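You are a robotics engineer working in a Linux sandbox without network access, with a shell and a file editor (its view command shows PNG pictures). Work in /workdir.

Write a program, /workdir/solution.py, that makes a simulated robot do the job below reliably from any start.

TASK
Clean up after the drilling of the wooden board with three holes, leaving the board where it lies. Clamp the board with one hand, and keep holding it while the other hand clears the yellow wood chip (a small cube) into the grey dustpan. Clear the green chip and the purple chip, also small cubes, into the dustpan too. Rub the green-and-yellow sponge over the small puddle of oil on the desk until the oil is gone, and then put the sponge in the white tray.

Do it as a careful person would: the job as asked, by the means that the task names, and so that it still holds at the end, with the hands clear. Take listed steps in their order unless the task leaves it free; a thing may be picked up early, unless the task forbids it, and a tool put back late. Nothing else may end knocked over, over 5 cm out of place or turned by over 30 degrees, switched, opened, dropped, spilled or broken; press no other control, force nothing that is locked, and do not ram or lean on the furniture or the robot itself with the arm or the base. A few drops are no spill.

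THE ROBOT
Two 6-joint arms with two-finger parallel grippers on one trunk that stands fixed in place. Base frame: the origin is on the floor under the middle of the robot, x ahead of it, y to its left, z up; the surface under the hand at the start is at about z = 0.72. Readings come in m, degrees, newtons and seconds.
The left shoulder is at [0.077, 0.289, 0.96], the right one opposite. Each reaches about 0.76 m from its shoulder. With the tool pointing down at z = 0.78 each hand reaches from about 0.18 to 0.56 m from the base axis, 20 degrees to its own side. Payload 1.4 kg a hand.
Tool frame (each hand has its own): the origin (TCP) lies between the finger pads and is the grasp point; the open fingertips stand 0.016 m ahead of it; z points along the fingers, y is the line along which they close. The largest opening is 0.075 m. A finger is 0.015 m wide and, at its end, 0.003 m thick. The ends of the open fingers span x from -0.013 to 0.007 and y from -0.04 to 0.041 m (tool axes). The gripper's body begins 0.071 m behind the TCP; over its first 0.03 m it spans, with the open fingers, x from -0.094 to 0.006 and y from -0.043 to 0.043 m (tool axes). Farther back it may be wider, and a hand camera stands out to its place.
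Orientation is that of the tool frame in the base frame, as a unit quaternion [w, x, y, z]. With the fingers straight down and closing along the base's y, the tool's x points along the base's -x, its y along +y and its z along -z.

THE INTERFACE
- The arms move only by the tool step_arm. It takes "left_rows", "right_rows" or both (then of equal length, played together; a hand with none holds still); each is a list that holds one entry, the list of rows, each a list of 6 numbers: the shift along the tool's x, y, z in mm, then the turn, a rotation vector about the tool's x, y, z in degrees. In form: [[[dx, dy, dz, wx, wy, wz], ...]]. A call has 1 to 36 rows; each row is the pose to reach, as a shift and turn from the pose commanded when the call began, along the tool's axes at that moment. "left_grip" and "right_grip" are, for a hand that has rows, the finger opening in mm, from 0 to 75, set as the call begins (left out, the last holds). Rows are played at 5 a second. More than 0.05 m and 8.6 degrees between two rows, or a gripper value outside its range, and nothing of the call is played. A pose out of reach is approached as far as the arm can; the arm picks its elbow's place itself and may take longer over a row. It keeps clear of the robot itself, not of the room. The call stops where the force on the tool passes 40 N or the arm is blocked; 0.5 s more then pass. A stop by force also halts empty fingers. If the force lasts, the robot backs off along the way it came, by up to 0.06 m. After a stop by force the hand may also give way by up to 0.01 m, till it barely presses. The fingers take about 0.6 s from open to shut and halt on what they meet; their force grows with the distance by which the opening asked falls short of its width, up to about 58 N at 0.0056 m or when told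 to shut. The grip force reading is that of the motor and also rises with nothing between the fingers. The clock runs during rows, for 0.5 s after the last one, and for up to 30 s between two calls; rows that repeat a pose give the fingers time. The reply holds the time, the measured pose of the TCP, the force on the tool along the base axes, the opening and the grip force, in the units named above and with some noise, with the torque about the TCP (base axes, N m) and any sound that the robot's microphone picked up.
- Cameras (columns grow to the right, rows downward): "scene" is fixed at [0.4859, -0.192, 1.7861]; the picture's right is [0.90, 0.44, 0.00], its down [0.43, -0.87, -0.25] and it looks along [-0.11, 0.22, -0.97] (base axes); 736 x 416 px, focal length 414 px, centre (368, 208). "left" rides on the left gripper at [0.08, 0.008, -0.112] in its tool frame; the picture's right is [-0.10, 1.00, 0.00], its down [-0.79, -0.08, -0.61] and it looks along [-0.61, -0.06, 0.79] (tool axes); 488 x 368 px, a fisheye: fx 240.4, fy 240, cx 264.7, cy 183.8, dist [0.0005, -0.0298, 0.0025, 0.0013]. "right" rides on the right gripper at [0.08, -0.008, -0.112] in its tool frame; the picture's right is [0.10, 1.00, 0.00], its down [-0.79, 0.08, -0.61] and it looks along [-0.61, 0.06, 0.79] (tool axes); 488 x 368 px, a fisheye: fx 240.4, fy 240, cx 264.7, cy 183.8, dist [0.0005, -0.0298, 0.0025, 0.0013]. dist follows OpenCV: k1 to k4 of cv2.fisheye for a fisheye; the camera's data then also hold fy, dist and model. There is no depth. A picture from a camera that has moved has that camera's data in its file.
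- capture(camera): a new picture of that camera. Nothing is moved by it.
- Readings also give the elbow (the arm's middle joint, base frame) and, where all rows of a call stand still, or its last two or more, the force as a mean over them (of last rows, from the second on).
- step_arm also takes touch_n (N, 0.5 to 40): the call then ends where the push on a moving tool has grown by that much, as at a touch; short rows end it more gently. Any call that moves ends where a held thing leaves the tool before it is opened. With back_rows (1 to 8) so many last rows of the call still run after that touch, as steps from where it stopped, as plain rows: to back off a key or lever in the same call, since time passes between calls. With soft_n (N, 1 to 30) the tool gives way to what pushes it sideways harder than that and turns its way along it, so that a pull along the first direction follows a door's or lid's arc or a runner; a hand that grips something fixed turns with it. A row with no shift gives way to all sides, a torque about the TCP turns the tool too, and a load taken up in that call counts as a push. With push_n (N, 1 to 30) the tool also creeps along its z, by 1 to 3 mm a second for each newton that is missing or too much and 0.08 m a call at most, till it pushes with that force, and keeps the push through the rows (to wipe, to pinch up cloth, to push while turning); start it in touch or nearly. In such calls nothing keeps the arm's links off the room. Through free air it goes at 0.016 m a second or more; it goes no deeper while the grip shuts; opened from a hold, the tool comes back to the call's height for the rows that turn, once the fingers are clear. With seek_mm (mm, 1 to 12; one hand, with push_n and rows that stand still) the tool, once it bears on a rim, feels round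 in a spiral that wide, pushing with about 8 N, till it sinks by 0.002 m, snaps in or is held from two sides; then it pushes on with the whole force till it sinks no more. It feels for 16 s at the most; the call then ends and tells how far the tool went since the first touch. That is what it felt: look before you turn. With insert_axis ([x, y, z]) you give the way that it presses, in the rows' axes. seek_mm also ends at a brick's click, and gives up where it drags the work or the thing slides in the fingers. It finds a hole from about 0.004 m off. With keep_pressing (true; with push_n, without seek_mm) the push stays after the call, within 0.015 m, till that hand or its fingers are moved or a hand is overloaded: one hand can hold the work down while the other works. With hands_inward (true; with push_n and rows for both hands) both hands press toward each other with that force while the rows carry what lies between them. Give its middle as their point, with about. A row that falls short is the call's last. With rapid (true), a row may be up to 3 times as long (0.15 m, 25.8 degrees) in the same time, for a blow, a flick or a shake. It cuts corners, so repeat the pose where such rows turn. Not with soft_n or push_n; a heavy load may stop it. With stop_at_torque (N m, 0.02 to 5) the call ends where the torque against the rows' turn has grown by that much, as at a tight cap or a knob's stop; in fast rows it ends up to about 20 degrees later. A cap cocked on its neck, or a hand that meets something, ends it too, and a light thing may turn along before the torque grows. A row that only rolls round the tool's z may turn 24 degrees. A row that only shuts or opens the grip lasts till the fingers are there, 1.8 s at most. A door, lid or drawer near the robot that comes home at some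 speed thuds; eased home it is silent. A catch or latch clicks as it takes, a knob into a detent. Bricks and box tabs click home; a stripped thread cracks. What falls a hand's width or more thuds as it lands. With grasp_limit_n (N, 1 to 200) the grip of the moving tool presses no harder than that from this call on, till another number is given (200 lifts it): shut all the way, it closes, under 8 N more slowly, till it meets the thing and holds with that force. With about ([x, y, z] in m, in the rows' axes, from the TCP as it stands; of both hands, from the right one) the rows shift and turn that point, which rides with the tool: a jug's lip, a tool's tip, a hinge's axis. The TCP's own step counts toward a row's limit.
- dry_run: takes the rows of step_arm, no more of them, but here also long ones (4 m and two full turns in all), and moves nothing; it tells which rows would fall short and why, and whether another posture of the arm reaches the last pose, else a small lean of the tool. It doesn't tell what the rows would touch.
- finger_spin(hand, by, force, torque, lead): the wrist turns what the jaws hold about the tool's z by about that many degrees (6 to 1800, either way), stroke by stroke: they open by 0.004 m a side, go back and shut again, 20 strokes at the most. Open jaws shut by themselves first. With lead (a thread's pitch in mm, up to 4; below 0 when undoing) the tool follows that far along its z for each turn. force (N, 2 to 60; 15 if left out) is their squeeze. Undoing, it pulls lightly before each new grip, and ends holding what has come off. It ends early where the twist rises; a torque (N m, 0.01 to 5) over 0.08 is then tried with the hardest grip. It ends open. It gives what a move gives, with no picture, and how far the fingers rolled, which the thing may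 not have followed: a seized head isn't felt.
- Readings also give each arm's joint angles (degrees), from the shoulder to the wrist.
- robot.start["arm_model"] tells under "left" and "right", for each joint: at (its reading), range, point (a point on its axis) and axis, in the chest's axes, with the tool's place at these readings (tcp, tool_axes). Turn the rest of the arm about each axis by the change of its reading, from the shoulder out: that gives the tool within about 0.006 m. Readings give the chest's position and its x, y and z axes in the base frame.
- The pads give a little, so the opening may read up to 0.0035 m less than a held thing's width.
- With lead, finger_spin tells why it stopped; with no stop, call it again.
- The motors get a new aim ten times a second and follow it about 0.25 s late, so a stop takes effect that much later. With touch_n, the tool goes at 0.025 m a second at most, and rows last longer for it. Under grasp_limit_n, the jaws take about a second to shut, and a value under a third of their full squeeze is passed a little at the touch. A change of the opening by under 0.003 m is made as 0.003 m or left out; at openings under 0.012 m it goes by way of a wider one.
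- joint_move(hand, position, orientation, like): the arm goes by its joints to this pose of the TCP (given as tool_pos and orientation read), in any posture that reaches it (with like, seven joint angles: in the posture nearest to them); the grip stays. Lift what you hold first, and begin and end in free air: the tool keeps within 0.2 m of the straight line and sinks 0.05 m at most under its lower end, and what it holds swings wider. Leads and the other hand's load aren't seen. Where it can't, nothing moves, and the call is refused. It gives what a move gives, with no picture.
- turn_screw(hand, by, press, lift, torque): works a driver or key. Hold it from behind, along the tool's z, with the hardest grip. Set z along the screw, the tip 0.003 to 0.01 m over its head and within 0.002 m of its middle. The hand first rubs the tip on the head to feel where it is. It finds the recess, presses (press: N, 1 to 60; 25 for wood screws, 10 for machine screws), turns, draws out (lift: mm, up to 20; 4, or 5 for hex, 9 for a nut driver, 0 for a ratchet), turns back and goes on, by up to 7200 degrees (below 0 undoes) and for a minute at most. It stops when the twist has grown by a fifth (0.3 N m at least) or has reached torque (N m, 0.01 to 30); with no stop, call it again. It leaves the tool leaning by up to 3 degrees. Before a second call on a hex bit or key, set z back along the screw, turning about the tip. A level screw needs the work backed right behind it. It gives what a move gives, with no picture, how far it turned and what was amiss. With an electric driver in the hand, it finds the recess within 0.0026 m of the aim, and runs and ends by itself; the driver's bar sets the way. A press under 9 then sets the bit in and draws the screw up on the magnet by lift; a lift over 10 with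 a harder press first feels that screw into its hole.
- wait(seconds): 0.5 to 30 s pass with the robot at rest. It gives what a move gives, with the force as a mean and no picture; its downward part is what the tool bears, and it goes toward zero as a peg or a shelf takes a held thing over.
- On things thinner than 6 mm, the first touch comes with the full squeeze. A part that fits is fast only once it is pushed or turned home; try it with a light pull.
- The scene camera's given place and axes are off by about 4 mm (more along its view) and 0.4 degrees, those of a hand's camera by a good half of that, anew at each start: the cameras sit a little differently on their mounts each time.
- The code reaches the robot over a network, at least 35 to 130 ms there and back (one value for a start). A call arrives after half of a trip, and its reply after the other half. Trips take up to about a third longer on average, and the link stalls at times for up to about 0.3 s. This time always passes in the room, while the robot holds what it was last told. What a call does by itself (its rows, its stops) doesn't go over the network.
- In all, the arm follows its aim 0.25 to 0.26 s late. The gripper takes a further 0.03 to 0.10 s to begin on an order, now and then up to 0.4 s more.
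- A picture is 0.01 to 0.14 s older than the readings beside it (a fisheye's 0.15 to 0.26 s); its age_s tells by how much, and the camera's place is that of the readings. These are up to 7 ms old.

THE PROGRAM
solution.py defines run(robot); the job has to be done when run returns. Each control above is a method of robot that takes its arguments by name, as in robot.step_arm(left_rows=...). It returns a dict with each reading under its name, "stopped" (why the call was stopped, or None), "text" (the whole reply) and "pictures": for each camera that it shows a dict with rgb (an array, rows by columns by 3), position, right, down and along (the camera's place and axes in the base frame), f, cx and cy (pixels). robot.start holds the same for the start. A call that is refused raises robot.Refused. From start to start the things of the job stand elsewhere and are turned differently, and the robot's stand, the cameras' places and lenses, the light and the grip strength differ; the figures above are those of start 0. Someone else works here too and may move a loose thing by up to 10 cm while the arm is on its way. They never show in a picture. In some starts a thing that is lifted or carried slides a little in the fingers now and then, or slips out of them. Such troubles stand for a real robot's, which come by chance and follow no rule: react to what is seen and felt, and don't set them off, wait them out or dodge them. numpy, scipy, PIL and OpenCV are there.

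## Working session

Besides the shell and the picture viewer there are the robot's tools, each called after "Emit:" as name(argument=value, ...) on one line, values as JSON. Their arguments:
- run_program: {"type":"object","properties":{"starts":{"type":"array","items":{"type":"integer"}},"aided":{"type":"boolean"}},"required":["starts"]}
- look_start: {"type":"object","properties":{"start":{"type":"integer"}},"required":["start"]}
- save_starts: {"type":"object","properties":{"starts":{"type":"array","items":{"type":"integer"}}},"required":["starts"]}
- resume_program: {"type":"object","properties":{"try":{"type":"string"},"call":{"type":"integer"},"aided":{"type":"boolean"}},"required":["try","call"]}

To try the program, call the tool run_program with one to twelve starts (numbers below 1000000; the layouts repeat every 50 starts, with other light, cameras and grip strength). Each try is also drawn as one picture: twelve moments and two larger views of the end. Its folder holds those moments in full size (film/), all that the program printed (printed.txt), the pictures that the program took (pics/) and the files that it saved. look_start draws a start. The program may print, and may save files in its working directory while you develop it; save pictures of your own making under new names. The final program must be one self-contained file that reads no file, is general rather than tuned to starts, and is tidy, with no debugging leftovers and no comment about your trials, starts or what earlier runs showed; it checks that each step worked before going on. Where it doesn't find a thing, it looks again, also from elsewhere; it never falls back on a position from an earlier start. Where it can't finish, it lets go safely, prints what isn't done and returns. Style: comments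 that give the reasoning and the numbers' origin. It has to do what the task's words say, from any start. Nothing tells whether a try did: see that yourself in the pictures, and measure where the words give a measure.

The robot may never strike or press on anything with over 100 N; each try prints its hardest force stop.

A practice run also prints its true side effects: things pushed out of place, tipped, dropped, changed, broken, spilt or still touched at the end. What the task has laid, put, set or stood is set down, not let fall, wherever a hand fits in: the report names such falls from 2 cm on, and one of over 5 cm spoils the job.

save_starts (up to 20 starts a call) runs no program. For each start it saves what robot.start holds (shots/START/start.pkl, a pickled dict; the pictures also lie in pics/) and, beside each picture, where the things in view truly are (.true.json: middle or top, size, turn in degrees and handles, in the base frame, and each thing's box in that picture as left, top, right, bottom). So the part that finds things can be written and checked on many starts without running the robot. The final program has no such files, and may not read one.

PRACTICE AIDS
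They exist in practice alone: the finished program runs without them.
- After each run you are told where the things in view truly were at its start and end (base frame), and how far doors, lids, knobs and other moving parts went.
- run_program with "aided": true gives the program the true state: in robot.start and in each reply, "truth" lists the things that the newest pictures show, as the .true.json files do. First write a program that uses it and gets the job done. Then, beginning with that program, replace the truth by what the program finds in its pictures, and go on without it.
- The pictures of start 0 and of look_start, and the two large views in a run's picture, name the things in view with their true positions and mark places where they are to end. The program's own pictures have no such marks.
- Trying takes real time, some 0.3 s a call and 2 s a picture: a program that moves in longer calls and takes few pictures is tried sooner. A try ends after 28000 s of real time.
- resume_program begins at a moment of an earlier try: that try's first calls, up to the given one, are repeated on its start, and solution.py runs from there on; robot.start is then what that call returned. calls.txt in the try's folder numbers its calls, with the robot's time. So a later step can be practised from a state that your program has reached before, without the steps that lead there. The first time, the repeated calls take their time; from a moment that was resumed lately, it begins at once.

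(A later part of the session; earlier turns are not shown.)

```bash
cd /workdir && cat src/f_job.py
```

```text
# ---------------------------------------------------------------- the job

THINGS = ("board", "pan", "tray", "sponge") + CHIPS              # what others can lie on comes first
LOOKOUTS = ((0.3, 0.1), (0.3, 0.3), (0.44, 0.3), (0.44, 0.1))    # for the left hand; from each it sees 0.3 m round
MIDDLE = np.array([0.45, 0.0])                # of the part of the desk that is worked on
TRIES = 8                                     # for each step
EASY = 4.0                                    # at a lower cost than this, the other hand isn't considered


class Job:
    def __init__(self, robot):
        self.robot = robot
        self.arms = [Arm(robot, hand) for hand in ("left", "right")]
        self.things = {}                      # the places of the things that lie about, as last seen
        self.scene = View(robot.start["pictures"]["scene"], self.balls())
        self.clutter = np.zeros((0, 6))       # boxes round what else lies on the desk
        self.puddle, self.flecks = None, []   # the oil's middle, and from there the points of it that a rub has left
        self.rubs, self.wiped = 0, False
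        self.tried = []                       # poses that the hands have set out for
        self.set_down = []                    # names of the things put on the desk meanwhile
        self.setbacks = 0                     # in the step at hand

    def other(self, arm):
        return self.arms[1 - self.arms.index(arm)]

    def in_the_way(self, arm, balls=None):
        """What an arm has to keep GUARD off, of the other one as it is or as these balls have it: the robot
        goes by the readings, and they mustn't truly touch either."""
        other = self.other(arm)
        balls, off = other.balls() if balls is None else balls, arm.error - other.error
        return np.concatenate([moved_by(balls, off)] + [balls - [0, 0, 0, GUARD]] * bool(np.linalg.norm(off) > GUARD), -2)

    def balls(self):
        return np.vstack([arm.balls() for arm in self.arms])

    def carrier(self, name):
        return next((arm for arm in self.arms if arm.load == name), None)

    def boxes(self, leave_out=None):
        clutter = [box for box in self.clutter if self.puddle is None or np.linalg.norm(box[:2] - self.puddle) > 0.05]    # not its glare
        return FIXED + clutter + boxes_of(self.things, leave_out)

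    def lies_in(self, name, vessel):
        if name not in self.things or vessel not in self.things:
            return False
        at = inv(placed(self.things[vessel])) @ placed(self.things[name])
        if vessel == "pan":                   # its middle over the flat floor
            return np.all(np.abs(at[:2, 3]) < (0.068, 0.1))
        return np.all(np.abs(apply(at, HULL[name])[:, :2]) < (0.082, 0.057))      # all of it within the rim

    # ------------------------------------------------------------ getting about

    def travel(self, arm, T, opening=None):
        """Goes to T; out of a tight place, first some way back as it came."""
        for back, berth in itertools.product((0, 5, 15), (WIDE, NARROW)):
            retreat = [joints(arm, arm.at)] + arm.trail[::-1][:back]
            path = route(arm, retreat[-1], joints(arm, T), arm.tool_balls(opening or 0), self.boxes(), self.in_the_way(arm), berth)
            if path:
                trail = retreat[1:] + [q for a, b in zip(path, path[1:]) for q in between(arm, a, b)]
                arm.trail = []
                arm.follow(frames(arm, trail)[3], opening)
                arm.trail = trail
                return
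        raise Setback(f"the {arm.hand} arm finds no free way")

    def park(self, arm):
        if not arm.load and not arm.clamp and apart(arm.at, arm.rest)[0] > 0.02:
            arm.back_away()
            self.travel(arm, arm.rest)

    def lookout(self, arm, stance):
        """Where to take the first look from: room permitting 40 mm over the hover, since the hand may be that low."""
        T = shifted(hover_of(stance), np.outer((0.04, 0.02, 0), UP))
        q = joints(arm, T)
        room = gaps(self.in_the_way(arm)[None], arm_balls(arm, q, arm.tool_balls(stance.opening)))[0]
        return T[np.argmin(np.minimum(crowding(room), 9) + strain(q) + [0, 1, 3])]

    def beside(self, arm, stance):
        """Where the hand's camera sees what the held sponge hides from the hover: 0.1 m to one side,
        over the desk, and a little back, since the camera looks ahead."""
        across = stance.T[:3, 1]
        T = shifted(hover_of(stance), np.array([s * 0.1 * across + back * np.cross(UP, across) for back in (0.03, 0) for s in (1, -1)]))
        cost = 20 * np.linalg.norm(T[:, :2, 3] - MIDDLE, axis=1) + [0, 0, 1, 1]
        options = stances(arm, T, cost, arm.opening, self.boxes(), [0 * UP], load_balls(arm.load, arm.hold))
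        return options[0].T if options else hover_of(stance)

    # ------------------------------------------------------------ looking

    def survey(self):
        """Parks the free hands and looks from above. Gives the names of the things seen."""
        for arm in self.arms:
            self.park(arm)
        self.scene = View(self.robot.capture(camera="scene")["pictures"]["scene"], self.balls(), desk=self.scene.desk)
        held = [arm.load or arm.clamp and "board" for arm in self.arms]
        hidden = [name for name, place in self.things.items() if sample(self.scene.open, self.scene.project([place[:3]]))[0] < 1]
        seen = [name for name in THINGS if name not in held and self.spot(self.scene, name, name in hidden)]
        self.clutter = self.scene.clutter(self.things)
        if self.puddle is None:
            self.spot(self.scene, "oil")
        return seen

    def spot(self, view, name, hidden=False):
        """Notes where the view shows the named thing, if it does. If an arm hides its known place, only a plain sight counts."""
        if name == "oil":
            self.puddle = view.oil(self.things)
            return self.puddle is not None
        found = view.find(name, self.things, least=2.0) if hidden else view.find(name, self.things, self.things.get(name))
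        if found:
            self.things[name] = found[0]
        return bool(found)

    def locate(self, *names):
        """Makes sure that these things' places are known: from above, or else with the hands' cameras."""
        def missing(name):
            return self.puddle is None if name == "oil" else name not in self.things and not self.carrier(name)

        if any(map(missing, names)):
            self.survey()
        for name in filter(missing, names):
            if not any(self.search(arm, name) for arm in self.arms if not arm.clamp):
                raise Setback(f"the {name} is nowhere to be seen")

    def search(self, arm, name):
        found = False
        arm.attend(name)
        for x, y in LOOKOUTS:
            try:
                self.travel(arm, pose([x, y * arm.side, 0.88], tool_rot(0)))
            except Setback:
                continue
            found = self.spot(arm.view(), name)
            if found:
                break
        self.park(arm)
        return found

    def sight(self, arm, name, stance, again=False, needed=True):
        """Looks at a thing with the hand's camera, maybe again from nearby, and puts what it is off down
        to the arm's error. Gives the pose in which the hand lies to the thing as the stance has it."""
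        view = arm.view()
        read, known = view.tool, self.things[name]
        twist, tilt = arm.sighting if again else (0.0, None)
        if again:
            view.correct(tilt)
        found = view.find(name, self.things, known + [0, 0, 0, twist])
        if found:
            place, true = found[0], found[1] @ inv(arm.mount)
            period = np.radians(SYMMETRY[name])
            off, turned = (place - known)[:3], (place[3] - known[3] + period / 2) % period - period / 2
            if again and abs(turned - twist) > 0.15:             # from low down, a cube looks alike when turned either way
                turned = min(turned, twist, key=abs)
            if np.linalg.norm(off) > 0.04 or abs(off[2]) > 0.01 or abs(turned) > 0.3:               # beyond both cameras' errors
                self.things[name] = place
                arm.errors[name] = arm.error - off * [1, 1, 0] * 0.015 / max(np.linalg.norm(off), 0.04)     # a little, in case it isn't
                raise Setback(f"the {name} has been moved")
        if found and not (again and np.linalg.norm(off) > 0.015):                                   # two good looks agree within 5 mm
            arm.error = arm.errors[name] = arm.error + true[:3, 3] - read[:3, 3] - off
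            twist, tilt = arm.sighting = (turned, true[:3, :3] @ read[:3, :3].T)
        elif needed:
            del self.things[name]
            raise Setback(f"the {arm.hand} hand doesn't see the {name}")
        T = stance.T
        seen = placed(known + [0, 0, 0, twist]) @ inv(placed(known)) @ T
        # A few degrees matter less than reach and room: near their ends, the turn is left out.
        turns = Rotation.from_rotvec(np.outer((1, 0.5, 0), rotvec(tilt.T @ seen[:3, :3] @ T[:3, :3].T))).as_matrix()
        options = pose(seen[:3, 3], turns @ T[:3, :3])
        q = joints(arm, np.stack([options, shifted(options, stance.way)], 1))
        room = gaps(self.in_the_way(arm)[None], arm_balls(arm, q, arm.tool_balls()).reshape(3, -1, 4))[0]
        cost = [0, 0.3, 1.2] + 6 * short_of(room - GUARD, 0.03) + strain(q).max(1)
        cost[(slack(q).min(1) < 0) | (room < GUARD - 0.003)] = np.inf
        if cost.min() == np.inf:
            raise Setback(f"as the {arm.hand} hand sees the {name}, it can't get there this way")
        return options[cost.argmin()]

    # ------------------------------------------------------------ planning

    def costs(self, options):
        """A stance costs more for each time it has been tried, so that a retry goes about it differently."""
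        return np.array([option.cost for option in options]) + sum(0.8 * alike(options, T) for T in self.tried)

    def placing(self, arm, name, hold, spots, other_balls=None):
        options = placings(arm, name, hold, spots, self.boxes(name)) if len(spots) else []
        if not options:
            return Stance(np.inf)
        cost = self.costs(options) + crowding(gaps(self.in_the_way(arm, other_balls)[None], bulk(options))[0])
        return options[cost.argmin()]._replace(cost=cost.min())

    def pairing(self, arm, picks, partners):
        return self.costs(picks)[:, None] + self.costs(partners) + crowding(gaps(bulk(picks), self.in_the_way(arm, bulk(partners))))

    def plan(self, arm, name, goals, partners=None):
        """The best way for an arm to take a thing to each of goals(arm), which are sets of spots, while
        the other arm is in one of the partner stances, or where it is now. Gives cost, grasp and partner."""
        arm.attend(name)
        if partners is None:
            partners = [Stance(0, self.other(arm).at, balls=self.other(arm).balls())]
        picks = grasps(arm, name, self.things[name], self.boxes(name))
        best = (np.inf, None, None)
        if not picks or not partners:
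            return best
        total = self.pairing(arm, picks, partners)
        goals = goals(arm)
        for _ in range(25):
            i, j = np.unravel_index(total.argmin(), total.shape)
            if total[i, j] >= best[0] - 0.3:
                break
            pick, partner = picks[i], partners[j]
            hold = hold_of(name, self.things[name], pick.T)
            puts = [pick._replace(cost=0)]
            if pick.draw is None:
                puts = [self.placing(arm, name, hold, spots, partner.balls) for spots in goals]
            cost = total[i, j] + sum(put.cost for put in puts)
            if cost < best[0]:
                park, there, on = joints(arm, np.array([arm.rest, hover_of(pick), hover_of(puts[0])]))
                empty, other = hand_balls(arm, pick.opening), self.in_the_way(arm, partner.balls)
                if (route(arm, park, there, empty, self.boxes(), other)
                        and route(arm, there, on, np.vstack([empty, load_balls(name, hold)]), self.boxes(name), other)):
                    best = (cost, pick, partner)
            total[np.ix_(alike(picks, pick.T), alike(partners, partner.T))] = np.inf
        return best

    def choose(self, name, vessel, goals, partners=((None, 0),)):
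        """The arm, grasp and partner stance with which to take a thing; first the arm on its vessel's side.
        partners lists the kinds of partner stances, each with what it costs to resort to them."""
        best = (np.inf, None, None, None)
        near, far = self.arms if self.things[vessel][1] > 0 else self.arms[::-1]
        for arm, (kind, extra) in itertools.product((near, far), partners):
            if best[0] > EASY + extra + self.handover(arm, name):
                cost, pick, partner = self.plan(arm, name, goals, kind and self.clamp_options(self.other(arm), kind))
                if arm is far and pick and pick.draw is not None:          # that takes it away from the vessel
                    cost += 6
                best = min(best, (cost + extra, arm, pick, partner), key=lambda entry: entry[0])
        if best[1] is None:
            raise Setback(f"no hand has a way to take the {name} to the {vessel}")
        return best[1:]

    def handover(self, arm, name):
        """The cost of the hands' changing over at the board, as they must if the one far from the pan takes
        the yellow chip. One hand should hold it throughout, so this is kept for when all else has failed."""
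        return max(25 - 5 * self.setbacks, 0) if name == "yellow" and arm.side * self.things["pan"][1] < 0 else 0

    def relay_spots(self, arm, name, taker, extra=0.0):
        """Places where the arm could put a thing on the desk for the taker to have it again. They cost
        what that would; for the yellow chip, with the taker's other hand on the board."""
        boxes, holder = self.boxes(name), self.other(taker)
        partners = [Stance(0, holder.rest, balls=arm_balls(holder, joints(holder, holder.rest), holder.tool_balls()))]
        if name == "yellow":
            partners = clamps(holder, self.things["board"], boxes, self.boxes("board"))[:300:4]
        spots = []
        for x, y, cost in desk_spots(name, self.scene, self.things, self.puddle):
            away = [(x, y) - each.foot[:2] for each in (taker, arm)]
            place = np.array([x, y, DESK, np.arctan2(away[0][1], away[0][0])])     # square to the taker, the sponge lengthwise
            picks = np.linalg.norm(away, axis=1).max() < 0.68 and firm_grasps(taker, name, place, boxes, 30)
            if picks and partners:
                cost += self.pairing(taker, picks, partners).min() + 2 * np.linalg.norm(away[1]) + extra
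                spots += [[x, y, DESK, place[3] + np.radians(a + b), cost + abs(b) / 30]
                          for a in range(0, 360, SYMMETRY[name]) for b in (0, -15, 15, -30, 30)]
        return np.array([spot for spot in spots if spot[4] < np.inf]).reshape(-1, 5)

    def chip_spots(self, arm, name):
        """In the pan or, if only the other hand gets there, on the desk for that hand to take it on."""
        pan = self.things["pan"]
        if arm.side * pan[1] > 0:
            return pan_spots(pan)
        extra = self.handover(arm, name) + 10 * self.set_down.count(name)
        return np.vstack([pan_spots(pan), self.relay_spots(arm, name, self.other(arm), extra)])

    def sponge_spots(self, arm):
        """What the sponge is still to be taken to."""
        oil = [] if self.wiped or self.puddle is None else [wipe_spots(self.puddle, self.boxes("sponge"))]
        return oil + [tray_spots(self.things["tray"])]

    def clamp_options(self, arm, kind):
        """The stances of a kind in which this arm could hold the board; one that it is in saves letting go."""
        arm.attend("board")
        options = kind(arm, self.things["board"], self.boxes(), self.boxes("board"))
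        if arm.clamp:
            return [arm.clamp._replace(cost=0, balls=arm.balls())] + [option._replace(cost=option.cost + 6) for option in options]
        tight = np.minimum(crowding(gaps(self.in_the_way(arm)[None], bulk(options))[0]), 5) if options else []
        return [option._replace(cost=option.cost + extra) for option, extra in zip(options, tight)]

    # ------------------------------------------------------------ taking and putting

    def approach(self, arm, name, stance):
        """Goes to the stance, steered by a look from above and another from halfway down from the hover."""
        self.tried.append(stance.T)
        arm.attend(name)
        arm.spread = stance.opening
        self.travel(arm, self.lookout(arm, stance), arm.spread)
        arm.hover = shifted(self.sight(arm, name, stance), stance.way)
        arm.settle(arm.hover, 0.004)
        arm.settle(shifted(arm.hover, -0.5 * stance.way), 0.004)
        # If the second look fails twice at this stance, the view is to blame, and the first one has to do.
        T = self.sight(arm, name, stance, again=True, needed=sum(alike([stance], T)[0] for T in self.tried) < 2)
        arm.hover = shifted(T, stance.way)
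        arm.settle(shifted(T, 0.5 * stance.way), 0.004)
        arm.settle(T)
        if apart(arm.at, T)[0] > 0.007:       # half of the room that the open fingers leave on either side
            raise Setback(f"the {arm.hand} hand doesn't get to the {name}")

    def clamp(self, arm, stance):
        """Takes hold of the board. If the other hand has it, that one lets go only afterwards, room permitting."""
        other = self.other(arm)
        if not (arm.clamp and arm.clamp.T is stance.T):
            self.unclamp(arm)
            if gaps(self.in_the_way(arm)[None], stance.balls[None])[0, 0] < GUARD + 0.01:
                self.unclamp(other)
            self.approach(arm, "board", stance)
            above = arm.at
            if stance.shut:
                arm.grip(0, 20)
                missed = not arm.holds() or abs(arm.opening - stance.shut) > 0.006
            else:
                arm.bear_down(9)
                missed = apart(above, arm.at)[0] > 0.015         # beside the wood, it would sink by 25 mm or more
            if missed:
                raise Setback(f"the {arm.hand} hand has missed the board")
            arm.clamp, arm.seat = stance, arm.reading
        self.unclamp(other)

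    def unclamp(self, arm):
        if arm.clamp:
            arm.grip(arm.spread)
            arm.clamp = None
            self.park(arm)

    def check_grips(self):
        reply = self.robot.wait(seconds=0.5)
        for arm in self.arms:
            arm.read(reply)
            if (arm.load or arm.clamp) and not arm.holds():
                raise Setback(f"the {arm.hand} hand has lost the {arm.load or 'board'}")

    def take(self, arm, name, stance):
        self.approach(arm, name, stance)
        self.check_grips()
        arm.grip(stance.shut, 30)
        if name in CHIPS and 0.033 < arm.opening < 0.0405:       # neither by two faces (30 mm) nor by two edges (42 mm)
            raise Setback(f"the {name} chip sits askew in the {arm.hand} hand")
        arm.load, arm.hold = name, hold_of(name, self.things.pop(name), stance.T)
        if not arm.holds():
            raise Setback(f"the {arm.hand} hand has missed the {name}")
        arm.back_away()

    def draw_near(self, arm, name, stance):
        self.approach(arm, name, stance)
        arm.grip(stance.shut, 20)
        arm.follow(line(arm.at, shifted(stance.draw @ arm.at, 0.003 * UP), 0.006))
        arm.hover = shifted(arm.at, HOVER * UP)
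        arm.grip(arm.spread)
        del self.things[name]

    def put(self, arm, spots, vessel=None):
        """Sets the load down at the best of the spots, and looks where it lies."""
        name = arm.load
        arm.attend(vessel)
        stance = self.placing(arm, name, arm.hold, spots)
        if stance.cost == np.inf:
            raise Setback(f"the {arm.hand} hand has no way to set the {name} down")
        self.tried.append(stance.T)
        at = stance.T @ arm.hold
        height = surface(self.things, name, at[:2, 3])
        T, doubt = stance.T, 0.008
        if height == DESK:                    # nothing to steer by, and the height is the less sure
            self.travel(arm, hover_of(stance))
            doubt = 0.02
        elif height == DESK + TRAY_FLOOR:
            self.travel(arm, self.beside(arm, stance))
            T = self.sight(arm, "tray", stance)
            self.travel(arm, shifted(T, stance.way))
            error = arm.error                 # from here the sponge hides too much to steer by, but a move would show
            self.sight(arm, "tray", stance, again=True, needed=False)
            arm.error = error
        else:
            self.travel(arm, hover_of(stance))
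            T = self.sight(arm, "pan", stance)
        arm.hover = shifted(T, stance.way)
        arm.settle(arm.hover, 0.004)
        arm.lower(T, doubt)
        self.check_grips()
        arm.grip(arm.spread if height == DESK else stance.opening)
        arm.load, self.things[name] = None, np.r_[at[:2, 3], height, np.arctan2(at[1, 0], at[0, 0])]
        if height == DESK:
            self.set_down.append(name)
        arm.back_away()
        found = arm.view().find(name, self.things, self.things[name])
        there = found and np.linalg.norm(found[0][:2] - self.things[name][:2]) < 0.035
        if name not in self.survey() and not there:
            del self.things[name]
            self.locate(name)

    # ------------------------------------------------------------ wiping

    def rub(self, arm, stance, aside):
        """Lets the sponge sink onto the desk by a light push, then rubs at that height, round a point that lies
        aside from the stance. Under a lasting push it would sink to the fingertips and drag."""
        heading = np.arctan2(-stance.T[0, 1], stance.T[1, 1])
        shifts = strokes(heading, carried(stance.T, arm.tool_balls()), self.boxes(), aside)
        self.travel(arm, shifted(hover_of(stance), shifts[0]))
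        arm.hover = hover_of(stance)
        arm.lower(shifted(stance.T, shifts[0]), 0.02)
        arm.follow(shifted(arm.at, shifts[1:] - shifts[0]))
        arm.hover = shifted(arm.at, stance.way)
        arm.back_away()

    def oil_left(self, arm, stance):
        """Takes the sponge out of the scene camera's way, and gives the points of oil that this sees. The edge of
        the arm's shadow may look the same, but it moves: what shows has to show again with the hand elsewhere."""
        far, angle = grid((0.13, 0.17, 0.21), YAWS)
        T = shifted(hover_of(stance), far[:, None] * turn(2, angle)[..., 0])
        cost = 10 * np.linalg.norm(T[:, :2, 3] - MIDDLE, axis=1)             # over the desk, in case it slips
        options = stances(arm, T, cost, arm.opening, self.boxes(), [0 * UP], load_balls("sponge", arm.hold))
        aside = [option.T for option in options if not self.scene.hides(option.balls, self.puddle)]

        def look():
            self.travel(arm, next((T for T in aside if apart(T, arm.at)[0] > 0.1), arm.rest))
            self.survey()
            return self.scene.stains(self.things, self.puddle)

        points = look()
        if len(points):
            points = points[np.linalg.norm(points[:, None] - look(), axis=2).min(1, initial=np.inf) < 0.002]
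        return points

    # ------------------------------------------------------------ the steps

    def clear(self, name):
        """Brings a chip into the pan, the yellow one with the board held. Drawing it near and a relay take a round each."""
        def goals(arm):
            return [self.chip_spots(arm, name)]

        for _ in range(4):
            self.locate("pan", name, *["board"] * (name == "yellow"))
            if self.lies_in(name, "pan"):
                return
            arm = self.carrier(name)
            if arm is None and name == "yellow":
                # A pinch holds the board best; pressing on it leaves the other hand more room.
                arm, _, partner = self.choose(name, "pan", goals, ((clamps, 0), (presses, max(12 - 4 * self.setbacks, 0))))
                self.clamp(self.other(arm), partner)
                pick = self.plan(arm, name, goals)[1]            # anew, for the clamp as it has turned out
                if pick is None:
                    raise Setback("the hand on the board is in the way")
                self.take(arm, name, pick)
            elif arm is None:
                arm, pick, _ = self.choose(name, "pan", goals)
                if pick.draw is not None:
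                    self.draw_near(arm, name, pick)
                    continue
                self.take(arm, name, pick)
            elif name == "yellow" and not self.other(arm).clamp:
                self.put(arm, self.relay_spots(arm, name, arm))          # the board has got away: begin again
                continue
            self.put(arm, self.chip_spots(arm, name), "pan")
        if not self.lies_in(name, "pan"):
            raise Setback(f"the {name} chip isn't in the pan")

    def sponge_in_hand(self):
        """The arm that holds the sponge, after taking it if need be."""
        for _ in range(4):
            self.locate("sponge", "tray")
            if self.carrier("sponge"):
                return self.carrier("sponge")
            arm, pick, _ = self.choose("sponge", "tray", self.sponge_spots)
            (self.take if pick.draw is None else self.draw_near)(arm, "sponge", pick)
        raise Setback("the sponge can't be taken across its width")

    def wipe(self):
        """Rubs until no oil shows; twice at least, for drops that are too fine to be seen."""
        while not self.wiped and self.rubs < TRIES:
            self.locate("oil")
            arm = self.sponge_in_hand()
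            arm.attend("oil")
            stance = self.placing(arm, "sponge", arm.hold, wipe_spots(self.puddle, self.boxes()))
            if stance.cost == np.inf:
                raise Setback(f"the {arm.hand} hand has no way to get the sponge to the oil")
            self.rub(arm, stance, max(self.flecks, key=np.linalg.norm, default=(0, 0)))
            self.rubs += 1
            self.flecks = self.oil_left(arm, stance) - self.puddle
            self.wiped = self.rubs >= 2 and len(self.flecks) == 0

    def stow_sponge(self):
        self.locate("sponge", "tray")
        if not self.lies_in("sponge", "tray"):
            self.put(self.sponge_in_hand(), tray_spots(self.things["tray"]), "tray")
        if not self.lies_in("sponge", "tray"):
            raise Setback("the sponge isn't in the tray")

    def free_hands(self):
        """Sets down whatever is still carried, lets go of the board and parks."""
        for arm in self.arms:
            if arm.load:
                self.put(arm, self.relay_spots(arm, arm.load, arm))
        for arm in self.arms:
            self.unclamp(arm)
            self.park(arm)

    def recover(self):
        """After a setback: empty fingers open, the hands back away, and the desk is looked at anew."""
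        reply = self.robot.wait(seconds=0.5)
        for arm in self.arms:
            arm.read(reply)
            if not ((arm.load or arm.clamp) and arm.holds()):
                arm.load = arm.clamp = None
                if arm.hover is not None:
                    arm.grip(arm.spread)
            if not arm.clamp:
                arm.back_away()
        self.survey()

    def attempt(self, step, *args):
        told = set()
        for self.setbacks in range(TRIES):
            try:
                if self.setbacks:
                    self.recover()
                return step(*args)
            except (Setback, self.robot.Refused) as why:
                if str(why) not in told:
                    print("Setback:", why)
                told.add(str(why))

    def undone(self):
        left = [f"the {name} chip isn't in the dustpan" for name in CHIPS if not self.lies_in(name, "pan")]
        return left + ["the oil isn't wiped up"] * (not self.wiped) + ["the sponge isn't in the tray"] * (not self.lies_in("sponge", "tray"))

    def run(self):
        self.attempt(self.survey)
        for _ in range(2):                    # the second round mends what the last look shows to be amiss
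            for name in CHIPS:
                self.attempt(self.clear, name)
                self.attempt(self.free_hands)
            for step in (self.wipe, self.stow_sponge, self.free_hands):
                self.attempt(step)
            if not self.undone():
                print("The job is done.")
                return
        print("Not done:", "; ".join(self.undone()) + ".")


def run(robot):
    Job(robot).run()
```

```bash
cd /workdir && cat src/d_plan.py
```

```text
# ---------------------------------------------------------------- keeping clear

# Each thing as upright boxes: middle x and y, size in x and y, height.
BOXES = {name: [(0, 0, CHIP, CHIP, CHIP)] for name in CHIPS}
BOXES["board"], BOXES["sponge"] = [(0, 0, *BOARD)], [(0, 0, *SPONGE)]
BOXES["tray"] = [box for s in (1, -1) for box in ((0.079 * s, 0, 0.011, 0.119, 0.032), (0, 0.056 * s, 0.169, 0.007, 0.032))]
BOXES["pan"] = [(-0.081, 0, 0.008, 0.245, 0.055), (-0.145, 0, 0.13, 0.035, 0.064)] + [
    (x, y, length, 0.006, top) for y in (-0.121, 0.121)
    for x, length, top in ((-0.04, 0.085, 0.052), (0.033, 0.066, 0.043), (0.099, 0.066, 0.022))]
# In the base frame (x, y, yaw, half sizes, top): the desk; the robot's plate, with the 15 mm that the robot
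# keeps off it; its pole, the arms' feet, and a fence on either side, short of the room's wall.
FIXED = [(0, 0, 0, 9, 9, DESK), (0, 0, 0, 0.165, 0.45, 0.9), (0, 0, 0, 0.06, 0.08, 2.0)] + [
    box for s in (1, -1) for box in ((0.06, 0.3 * s, 0, 0.04, 0.04, 1.0), (0, 1.68 * s, 0, 9, 1, 9))]
GUARD = 0.012        # the robot itself halts an arm this near to the other one
MARGIN = 0.025       # a hand is up to 20 mm from where it is read
# The room to keep over the desk's things on the way, and how steeply it is gained from a tighter end.
# A leaning hand's camera hangs low and may be tilted 12 mm lower still, so the wider one comes first.
WIDE, NARROW = (0.042, 0.6), (MARGIN, 0.1)


def boxes_of(things, leave_out=None):
    return [(*apply(placed(place), [x, y, 0])[:2], place[3], sx / 2, sy / 2, place[2] + height)
            for name, place in things.items() if name != leave_out for x, y, sx, sy, height in BOXES[name]]


def distances(balls, boxes):
    """How far each ball is from the nearest box."""
    x, y, z = (balls[..., i, None].astype(np.float32) for i in range(3))
    bx, by, yaw, half_x, half_y, top = np.array(boxes, np.float32).T
    x, y, c, s = x - bx, y - by, np.cos(yaw), np.sin(yaw)
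    out = (np.abs(c * x + s * y) - half_x, np.abs(c * y - s * x) - half_y, z - top)
    return np.sqrt(sum(np.maximum(d, 0) ** 2 for d in out).min(-1)) - balls[..., 3]


def between(arm, a, b, step=0.025, turn_step=6.0):
    """Joint angles on the straight way from a to b, without a, at about such steps of the tool."""
    T = frames(arm, np.linspace(a, b, 9))[3]
    length = np.linalg.norm(np.diff(T[:, :3, 3], axis=0), axis=1).max() * 8
    angle = np.degrees(np.linalg.norm(rotvec(np.swapaxes(T[:-1, :3, :3], 1, 2) @ T[1:, :3, :3]), axis=1)).max() * 8
    return np.linspace(a, b, int(max(length / step, angle / turn_step)) + 2)[1:]


def route(arm, start, goal, tool_balls, boxes, other, berth=NARROW):
    """Joint angles that lead from start to goal clear of the boxes and the other arm, or None."""
    rng = np.random.default_rng()
    margin, slope = np.transpose([berth, NARROW])

    def room(q):
        """To the desk with its things, and to the robot."""
        balls = arm_balls(arm, q, tool_balls)
        desk = distances(balls[:, :-len(LINKS[0])], boxes[:1] + boxes[len(FIXED):]).min(1)
        robot = distances(moved_by(balls[:, :-len(LINKS[0])], -arm.error), FIXED[1:]).min(1)
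        return np.c_[desk, np.minimum(robot, gaps(other[None], balls)[0] - GUARD)]

    ends = np.array([start, goal])
    end_poses, end_room, end_slack = frames(arm, ends)[3], room(ends), min(0, slack(ends).min())

    def clear(a, b):
        q = between(arm, a, b, 0.015, 5.0)
        away = np.linalg.norm(frames(arm, q)[3][:, None, :3, 3] - end_poses[:, :3, 3], axis=-1)
        wanted = np.minimum(margin, (end_room - 0.003 + slope * away[..., None]).min(1))
        return slack(b) >= end_slack and np.all(room(q) > wanted)

    def shortened(path):
        for _ in range(40 if len(path) > 2 else 0):
            i, j = np.sort(rng.choice(len(path) - 1, 2, replace=False))
            a, b = (path[k] + rng.random() * (path[k + 1] - path[k]) for k in (i, j))
            if clear(a, b):
                path = path[:i + 1] + [a, b] + path[j + 1:]
        return pruned(path)

    def pruned(path):
        if len(path) == 1:
            return path
        reached = next((j for j in range(len(path) - 1, 1, -1) if clear(path[0], path[j])), 1)
        return path[:1] + pruned(path[reached:])

    # As low as will do, since what slips from the fingers then has less far to fall.
    for lift in (0, 0.02, 0.04, 0.07, 0.11, 0.16):
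        path = [start, *joints(arm, shifted(end_poses, lift * UP)), goal]
        if all(clear(a, b) for a, b in zip(path, path[1:])):
            return pruned(path)

    # Otherwise two random trees grow towards each other (RRT-Connect), ever wider round the straight way.
    trees = [([start], [0]), ([goal], [0])]
    weights = np.array([3, 3, 2, 1.5, 1.2, 0.7])                 # about how far each joint moves the hand

    def grow(tree, target, steps):
        nodes, parents = tree
        i = int(np.linalg.norm((np.array(nodes) - target) * weights, axis=1).argmin())
        for _ in range(steps):
            far = np.linalg.norm((target - nodes[i]) * weights)
            q = nodes[i] + (target - nodes[i]) * min(1, 0.4 / max(far, 1e-9))
            if not clear(nodes[i], q):
                return False
            nodes.append(q)
            parents.append(i)
            i = len(nodes) - 1
            if far <= 0.4:
                return True
        return False

    def branch(tree):
        nodes, parents = tree
        chain = [len(nodes) - 1]
        while chain[-1]:
            chain.append(parents[chain[-1]])
        return [nodes[i] for i in chain]

    for k in range(1200):
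        near, far = trees[k % 2], trees[1 - k % 2]
        size = len(near[0])
        target = start + rng.random() * (goal - start) + rng.normal(size=6) * min(0.25 + k / 300, 1.0)
        grow(near, np.clip(target, *LIMIT), 2)
        if len(near[0]) > size and grow(far, near[0][-1], 30):
            return shortened(branch(trees[0])[::-1] + branch(trees[1])[1:])
    return None


# ---------------------------------------------------------------- choosing how to take and put
# Every way of doing a thing gets a cost that stands for its risk: 0 is easy, 1 is worth a detour.

# way leads from T up to the hover; the fingers come with the one opening and close to shut.
# With draw, the thing isn't lifted but only moved like that along the desk.
Stance = collections.namedtuple("Stance", "cost T way opening balls draw shut", defaults=[None] * 5 + [0.0])
ACROSS, BY_CORNER = 0.044, 0.026              # the openings at which the sponge is held with about 6 N
FACES, SKEWS = range(0, 360, 90), (-15, -8, 0, 8, 15)      # in degrees, from which to come at a chip
HOVER = 0.05
EYE = np.array([0.08, 0, -0.112])             # the camera's place in the tool's frame


def short_of(value, wanted):
    return np.maximum(1 - value / wanted, 0) ** 2


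def strain(q):
    """The cost of leaving the joints less than 12 degrees, or the arm less than 30 mm, for corrections."""
    return 2 * short_of(slack(q), 12) + 3 * short_of(spare(q), 0.03)


def stances(arm, T, cost, opening, boxes, ways, load=None, tip_boxes=None, most=500):
    """The tool poses T that the hand can take and back away from by one of the ways, cheapest first."""
    T, cost = np.concatenate([T] * len(ways)), np.concatenate([cost + 0.1 * i for i in range(len(ways))])
    way = np.concatenate([np.broadcast_to(way, (len(T) // len(ways), 3)) for way in ways])
    q = joints(arm, np.stack([T, shifted(T, way)], 1))
    cost = cost + strain(q).max(1)
    order = np.flatnonzero(slack(q).min(1) > 0)
    order = order[np.argsort(cost[order])]
    tool_balls = hand_balls(arm, opening)
    fingers = 2 * len(FINGER)
    found = []
    for chunk in np.array_split(order, len(order) // 200 + 1):
        if len(chunk) == 0 or len(found) >= most and sorted(s.cost for s in found)[most - 1] < cost[chunk[0]]:
            break
        balls = arm_balls(arm, q[chunk], tool_balls)
        room = distances(balls[:, 0, :-len(LINKS[0])], boxes)
        if tip_boxes is not None:
            room[:, :fingers] = distances(balls[:, 0, :fingers], tip_boxes)
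        # A hand steered by its camera is right to 5 mm at the fingertips and to 4 degrees.
        wanted = 0.005 + 0.07 * np.linalg.norm(balls[:, 0, :room.shape[1], :3] - T[chunk, None, :3, 3], axis=-1)
        sure = (room / wanted).min(1)
        high = distances(balls[:, 1, :-len(LINKS[0])], boxes).min(1)
        total = cost[chunk] + 3 * short_of(high, MARGIN)
        if load is None:
            eye = carried(shifted(T[chunk], way[chunk] / 2), np.r_[EYE, 0][None])
            sight = eye + (carried(T[chunk], np.array([[0, 0, 0.01, 0]])) - eye) * np.linspace(0.2, 0.8, 7)[:, None]
            total += 4 * short_of(distances(sight, (tip_boxes or boxes)[1:]).min(1), 0.018)      # something may hide the thing
        else:
            sure = np.minimum(sure, distances(carried(T[chunk], load), boxes[1:]).min(1) / 0.012)
        total += 5 * short_of(sure, 1.3)
        found += [Stance(total[k], T[i], way[i], opening, balls[k].reshape(-1, 4))
                  for k, i in enumerate(chunk) if sure[k] > 0.15 and high[k] > 0.008]
    return sorted(found, key=lambda s: s.cost)[:most]


def crowding(gap):
    """The cost of two arms this near to each other; each is steered some mm off its plan."""
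    return np.where(gap > GUARD + 0.005, 6 * short_of(gap - GUARD, 0.05), np.inf)


def sponge_grasps(arm, place, boxes):
    """Across its width, with the tips 11 mm over the desk for the wiping; off its middle only for room."""
    face, lean, x, y = grid((0, 180), range(0, 51, 5), (0, -0.012, 0.012, -0.024, 0.024), (0, -0.004, 0.004))
    R = tool_rot(np.degrees(place[3]) + face, lean)
    T = pose(apply(placed(place), np.c_[x, y, 0 * x + 0.019]) - R @ [-0.003, 0, 0.01], R)
    cost = ((lean - 20) / 40) ** 2 + np.abs(x) / 0.008 + np.abs(y) / 0.002
    return [s._replace(shut=ACROSS) for s in stances(arm, T, cost, 0.075, boxes, [HOVER * UP])]


def corner_grasps(arm, place, boxes):
    """For a sponge that lies crosswise far off. Lifted like that, or dragged by its top, it would roll over."""
    x, y, lean = grid((1, -1), (1, -1), range(20, 51, 5))
    R = tool_rot(np.degrees(place[3] + np.arctan2(-y, -x)), lean)
    T = pose(apply(placed(place), np.c_[0.028 * x, 0.013 * y, 0 * x + 0.007]) - R @ [0.006, 0, 0.016], R)    # 24 mm in
    return [s._replace(shut=BY_CORNER) for s in stances(arm, T, ((lean - 35) / 30) ** 2, 0.075, boxes, [HOVER * UP])]


def at_chip(place, height, face, skew, lean, cant, short):
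    """Tool poses with the fingertips 9 mm, less short, past a point at this height over the chip's foot."""
    R = tool_rot(np.degrees(place[3]) + face + skew, lean, cant)
    return pose(place[:3] + height * UP - R @ [-0.003, 0, 0.007] - R[:, :, 2] * short[:, None], R)


def up_or_back(T):
    return [HOVER * UP, -HOVER * 1.2 * T[:, :3, 2]]


def chip_grasps(arm, place, boxes, most):
    """Best square on and past its middle; askew, canted or short where nothing else goes, and it can't be drawn nearer.
    At 15 degrees askew the chip turns square, at 45 it is held by two edges; in between it may spring out."""
    leans, cants = range(-30, 66, 5), (-10, 0, 10)
    face, skew, lean, cant, short = np.hstack([grid(FACES, SKEWS, leans, cants, (0, 0.005, 0.01, 0.015)), grid(FACES, [45], leans, cants, (0, 0.005))])
    T = at_chip(place, CHIP / 2, face, skew, lean, cant, short)
    cost = np.minimum((skew / 15) ** 2, 3) + (cant / 10) ** 2 + ((lean - 20) / 50) ** 2 + (short / (0.006 if place[2] == DESK else 0.008)) ** 2
    return stances(arm, T, cost, 0.06, boxes, up_or_back(T), most=most)


def edge_grasps(arm, place, boxes):
    """For a chip far off. A high grip and a wide cant lift the camera, so the hand can lie flatter and reaches 30 mm farther."""
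    face, skew, lean, cant, short = grid(FACES, SKEWS, range(36, 73, 3), range(-30, 31, 10), (0, 0.005, 0.01, 0.015))
    T = at_chip(place, 0.02, face, skew, lean, cant, short)
    return stances(arm, T, (skew / 15) ** 2 + (cant / 20) ** 2 + (short / 0.012) ** 2, 0.06, boxes, up_or_back(T), most=100)


def firm_grasps(arm, name, place, boxes, most=500):
    return sponge_grasps(arm, place, boxes) if name == "sponge" else chip_grasps(arm, place, boxes, most)


def draws(arm, name, place, boxes):
    """Ways to draw a thing nearer along the desk, by a grip too slight to lift it; the sponge also more lengthwise.
    The cost of then taking it is included."""
    holds = (corner_grasps if name == "sponge" else edge_grasps)(arm, place, boxes)
    if not holds:
        return []
    towards = (arm.foot - place[:3]) * [1, 1, 0]
    angle, length, twist = grid(np.radians([0, -20, 20, -40, 40]), (0.08, 0.06, 0.04, 0.025), np.radians([0, -20, 20, -35, 35] if name == "sponge" else [0]))
    shifts = turn(2, angle) @ towards * length[:, None] / np.linalg.norm(towards)
    moves = np.array([pose(place[:3] + share * shifts, turn(2, share * twist)) for share in (0.25, 0.5, 0.75, 1)]) @ pose(-place[:3], np.eye(3))
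    then = [firm_grasps(arm, name, place + [*shift, by], boxes, 1) for shift, by in zip(shifts, twist)]
    effort = np.minimum([options[0].cost if options else 9 for options in then], 9 - 30 * length * np.cos(angle)) + length
    found = []
    for hold in holds:
        balls = np.vstack([carried(hold.T, hand_balls(arm, hold.opening)), load_balls(name, placed(place))])
        room = distances(carried(moves, balls), boxes[1:]).min((0, 2))
        q = joints(arm, moves[-1] @ hold.T)
        cost = np.where((room > 0.005) & (slack(q) > 0), effort + 2 * short_of(room, 0.03) + strain(q) * np.abs(twist), np.inf)
        found.append(hold._replace(cost=hold.cost + cost.min() + (5 if name == "sponge" else 1), draw=moves[-1, cost.argmin()]))
    return [stance for stance in found if stance.cost < np.inf]


def grasps(arm, name, place, boxes):
    """Ways to take a chip or the sponge. Where none is easy, it may be drawn nearer first; on the board, a chip has to be lifted by its edge."""
    found = firm_grasps(arm, name, place, boxes)
    if found and found[0].cost < 2.5:
        return found
    if place[2] == DESK:
        return found + draws(arm, name, place, boxes)
    return found + [s._replace(cost=s.cost + 5) for s in edge_grasps(arm, place, boxes) if name in CHIPS]


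def pinches():
    """Where the board can be pinched without being turned by it: the middle, the direction out of the hole (degrees
    in the board's frame), the width there, by how much the hand may be canted to lift the inner finger, and a cost.
    A finger is 24 mm wide at the board's top and wider above; only the long hole's length lets it sink deeper."""
    sides = ((1, 0), (-1, 180))
    found = [((0.0245 * s, y), out, 0.015, (-30, 30), 0.0) for s, out in sides for y in (0.045, 0.054, 0.063)]     # the long hole's sides
    found += [((0, 0.093), 90, 0.014, (-10, 30), 0.5), ((0, 0.0103), 90, 0.0234, (-10, 10), 1.5)]                  # its ends
    found += [((0.0223 * s, ROUND_HOLE), out, 0.0194, (0, 30), 1.0) for s, out in sides]                           # the round hole's sides
    found += [((0, y), 0, BOARD[0], (0, 0), 0.5) for y in (-0.085, -0.06, -0.03, 0, 0.03, 0.06, 0.085)]            # right across
    return found


def low_view(R):
    """The cost of a camera so low that it sees the board's holes edge-on."""
    return 4 * short_of(R[:, 2] @ EYE + HOVER / 2, 0.08)


def clamps(arm, place, boxes, other_boxes):
    """Ways to pinch the board, with the fingertips 11 mm below its top. The hand has to be square to the wall,
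    or it would turn the board; but on a thin wall it may be canted to make room, and the board stays flat."""
    found = []
    for middle, out, width, (least, most), cost in pinches():
        face, lean, cant = grid((-1, 1), range(0, 56, 5), range(least, most + 1, 10))
        R = tool_rot(np.degrees(place[3]) + out + 90 * face, lean, cant * face)
        tip = np.array([[0.006, 0, 0.016], [-0.008, 0, 0.016], [0.006, 0, 0.004], [-0.02, 0, 0.004]]) @ np.swapaxes(R, 1, 2)
        T = pose(apply(placed(place), [*middle, BOARD[2] - 0.011]) - np.c_[tip.mean(1)[:, :2], tip[..., 2].min(1)], R)
        opening = min(width + 0.021, 0.075)   # this puts the inner finger near the middle of its hole
        cost = cost + ((lean - 25) / 50) ** 2 + (cant / 20) ** 2 + low_view(R)
        for stance in stances(arm, T, cost, opening, boxes, [HOVER * UP], tip_boxes=other_boxes):
            shut = width + 0.011 * abs(stance.T[2, 1])           # canted, one finger bears at its tip, the other 11 mm higher
            found.append(stance._replace(balls=arm_balls(arm, joints(arm, stance.T), hand_balls(arm, shut)), shut=shut))
    return sorted(found, key=lambda s: s.cost)


def presses(arm, place, boxes, other_boxes):
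    """Ways to clamp the board to the desk with shut fingers, at points that have 8 mm or more
    of wood all round. The fingertips halt 5 mm over them."""
    points = np.array([(s * x, y, BOARD[2] + 0.005) for s in (1, -1) for x, y in ((0.0235, -0.0915), (0.0235, 0.0915), (0.019, 0.01))])
    index, heading, lean, roll = grid(range(len(points)), range(0, 360, 20), (20, 35, 50, 65), range(-90, 91, 45))
    R = tool_rot(heading, lean) @ turn(2, np.radians(roll))
    tips = grid((0.006, -0.008), (-0.003, 0.003), [0.016]).T @ np.swapaxes(R, 1, 2)
    T = pose(apply(placed(place), points[index.astype(int)]) - tips[np.arange(len(R)), tips[..., 2].argmin(1)], R)
    cost = ((lean - 20) / 50) ** 2 + (roll / 120) ** 2 + low_view(R)
    found = stances(arm, T, cost, 0.0, boxes, [HOVER * UP], tip_boxes=other_boxes)
    return [stance._replace(balls=stance.balls[:len(stance.balls) // 2]) for stance in found]     # without the hover's


def hold_of(name, place, T):
    """A thing's pose in the tool's frame once the fingers, closing at T, have squared it to themselves."""
    hold = inv(T) @ placed(place)
    if name == "sponge":
        return shifted(hold, [0, -hold[1, 3], 0])
    up, middle = hold[:3, 2] * [1, 0, 1], apply(hold, [0, 0, CHIP / 2]) * [1, 0, 1]
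    R = turn(1, np.arctan2(up[0], up[2]))
    return pose(middle - R[:, 2] * CHIP / 2, R)


def load_balls(name, hold):
    """A held thing as balls in the tool's frame."""
    if name == "sponge":
        balls = [[x, y, 0.016, 0.019] for x in (-0.03, 0, 0.03) for y in (-0.015, 0.015)]
    else:
        balls = [[0, 0, CHIP / 2, 0.022]]
    return carried(hold, np.array(balls))


def placings(arm, name, hold, spots, boxes):
    """Ways to set the held thing down. A spot is x, y, height, yaw, cost. The thing may be tipped
    about the line of closing: it then touches with an edge and settles by a few mm."""
    sponge = name == "sponge"
    index, tip = grid(range(len(spots)), (0, -8, 8, -15, 15) if sponge else (0, -10, 10, -20, 20, -30, 30))
    spots = spots[index.astype(int)]
    R = turn(2, spots[:, 3]) @ hold[:3, :3].T @ turn(1, np.radians(tip))
    body = apply(hold, corners(*SPONGE[:2], 0, SPONGE[2]) if sponge else HULL[name]) @ np.swapaxes(R, 1, 2)
    T = pose(spots[:, :3] - np.c_[body.mean(1)[:, :2], body[..., 2].min(1)], R)
    steep = np.maximum(np.degrees(np.arccos(-R[:, 2, 2].clip(-1, 1))) - 30, 0)     # then the camera is too low to see well
    cost = spots[:, 4] + (tip / (12 if sponge else 25)) ** 2 + (steep / 20) ** 2
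    # From 70 mm up the load clears the pan's walls.
    return stances(arm, T, cost, 0.075 if sponge else 0.05, boxes, [0.07 * UP], load_balls(name, hold), most=300)


YAWS = np.radians(range(0, 360, 15))


def pan_spots(place):
    """Well inside the pan, 35 mm or more from where its flat floor ends."""
    x, y, yaw = grid(np.linspace(-0.035, 0.035, 5), np.linspace(-0.066, 0.066, 7), YAWS)
    return np.c_[apply(placed(place), np.c_[x, y, 0 * x + PAN_FLOOR]), yaw, 0.4 * (x / 0.035) ** 2 + 0.2 * (y / 0.066) ** 2]


def tray_spots(place):
    x, yaw = grid((0, -0.01, 0.01), np.radians([0, 180, -8, 8, 172, 188]))
    return np.c_[apply(placed(place), np.c_[x, 0 * x, 0 * x + TRAY_FLOOR]), place[3] + yaw, np.abs(x) * 20 + np.abs(np.sin(yaw)) * 3]


def desk_spots(name, scene, things, puddle):
    """Places with bare, dry desk all round them: x, y and a cost for too little of it."""
    xy = grid(np.arange(0.3, 0.62, 0.03), np.arange(-0.3, 0.31, 0.03)).T
    free = cv2.distanceTransform((scene.bare(things) & scene.wood()).astype(np.uint8), cv2.DIST_L2, 3)
    room = sample(free, scene.project(np.c_[xy, np.full(len(xy), DESK)])) * (scene.T[2, 3] - DESK) / scene.f[0]
    if puddle is not None:
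        room = np.minimum(room, np.linalg.norm(xy - puddle, axis=1) - 0.03)
    room -= np.linalg.norm(HULL[name][:, :2], axis=1).max()
    return np.c_[xy, 4 * short_of(room, 0.035)][room > 0]


def strokes(heading, balls, boxes, aside=(0, 0)):
    """The shifts that rub a sponge over the desk: five times to and fro across the hand's heading, while it draws
    back by 50 mm. Pushed ahead, the leaning hand would jam like chalk on a slate. The soft wrist swallows about
    15 mm of each 42. They are cut short where the balls would come within 10 mm of something."""
    angle = np.arange(61) * np.pi / 6
    wanted = np.c_[np.linspace(0.025, -0.025, 61), 0.042 * np.sin(angle), 0 * angle] @ turn(2, heading).T + [*aside, 0]
    shares = np.linspace(1, 0, 11)
    fits = distances(moved_by(balls, (shares[:, None, None] * wanted)[:, :, None]), boxes[1:]).min(-1) > 0.01
    fits[-1] = True
    return wanted * shares[fits.argmax(0), None]


def wipe_spots(middle, boxes):
    """The sponge on the oil, turned any way; cheaper where the strokes have more room."""
    spots = []
    for yaw in YAWS:
        balls = load_balls("sponge", placed([*middle, DESK, yaw]))
        there, anywhere = (np.linalg.norm(strokes(yaw, balls, b), axis=1).sum() for b in (boxes, FIXED))
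        spots.append([*middle, DESK, yaw, 10 * (1 - there / anywhere)])
    return np.array(spots)


def alike(options, T):
    """Which of the stances lie within 15 mm and 12 degrees of T."""
    poses = np.array([option.T for option in options])
    cosine = ((poses[:, :3, :3] * T[:3, :3]).sum((1, 2)) - 1) / 2
    return (np.linalg.norm(poses[:, :3, 3] - T[:3, 3], axis=1) < 0.015) & (cosine > np.cos(np.radians(12)))


def bulk(options):
    return np.array([option.balls for option in options])


def hover_of(stance):
    return shifted(stance.T, stance.way)
```

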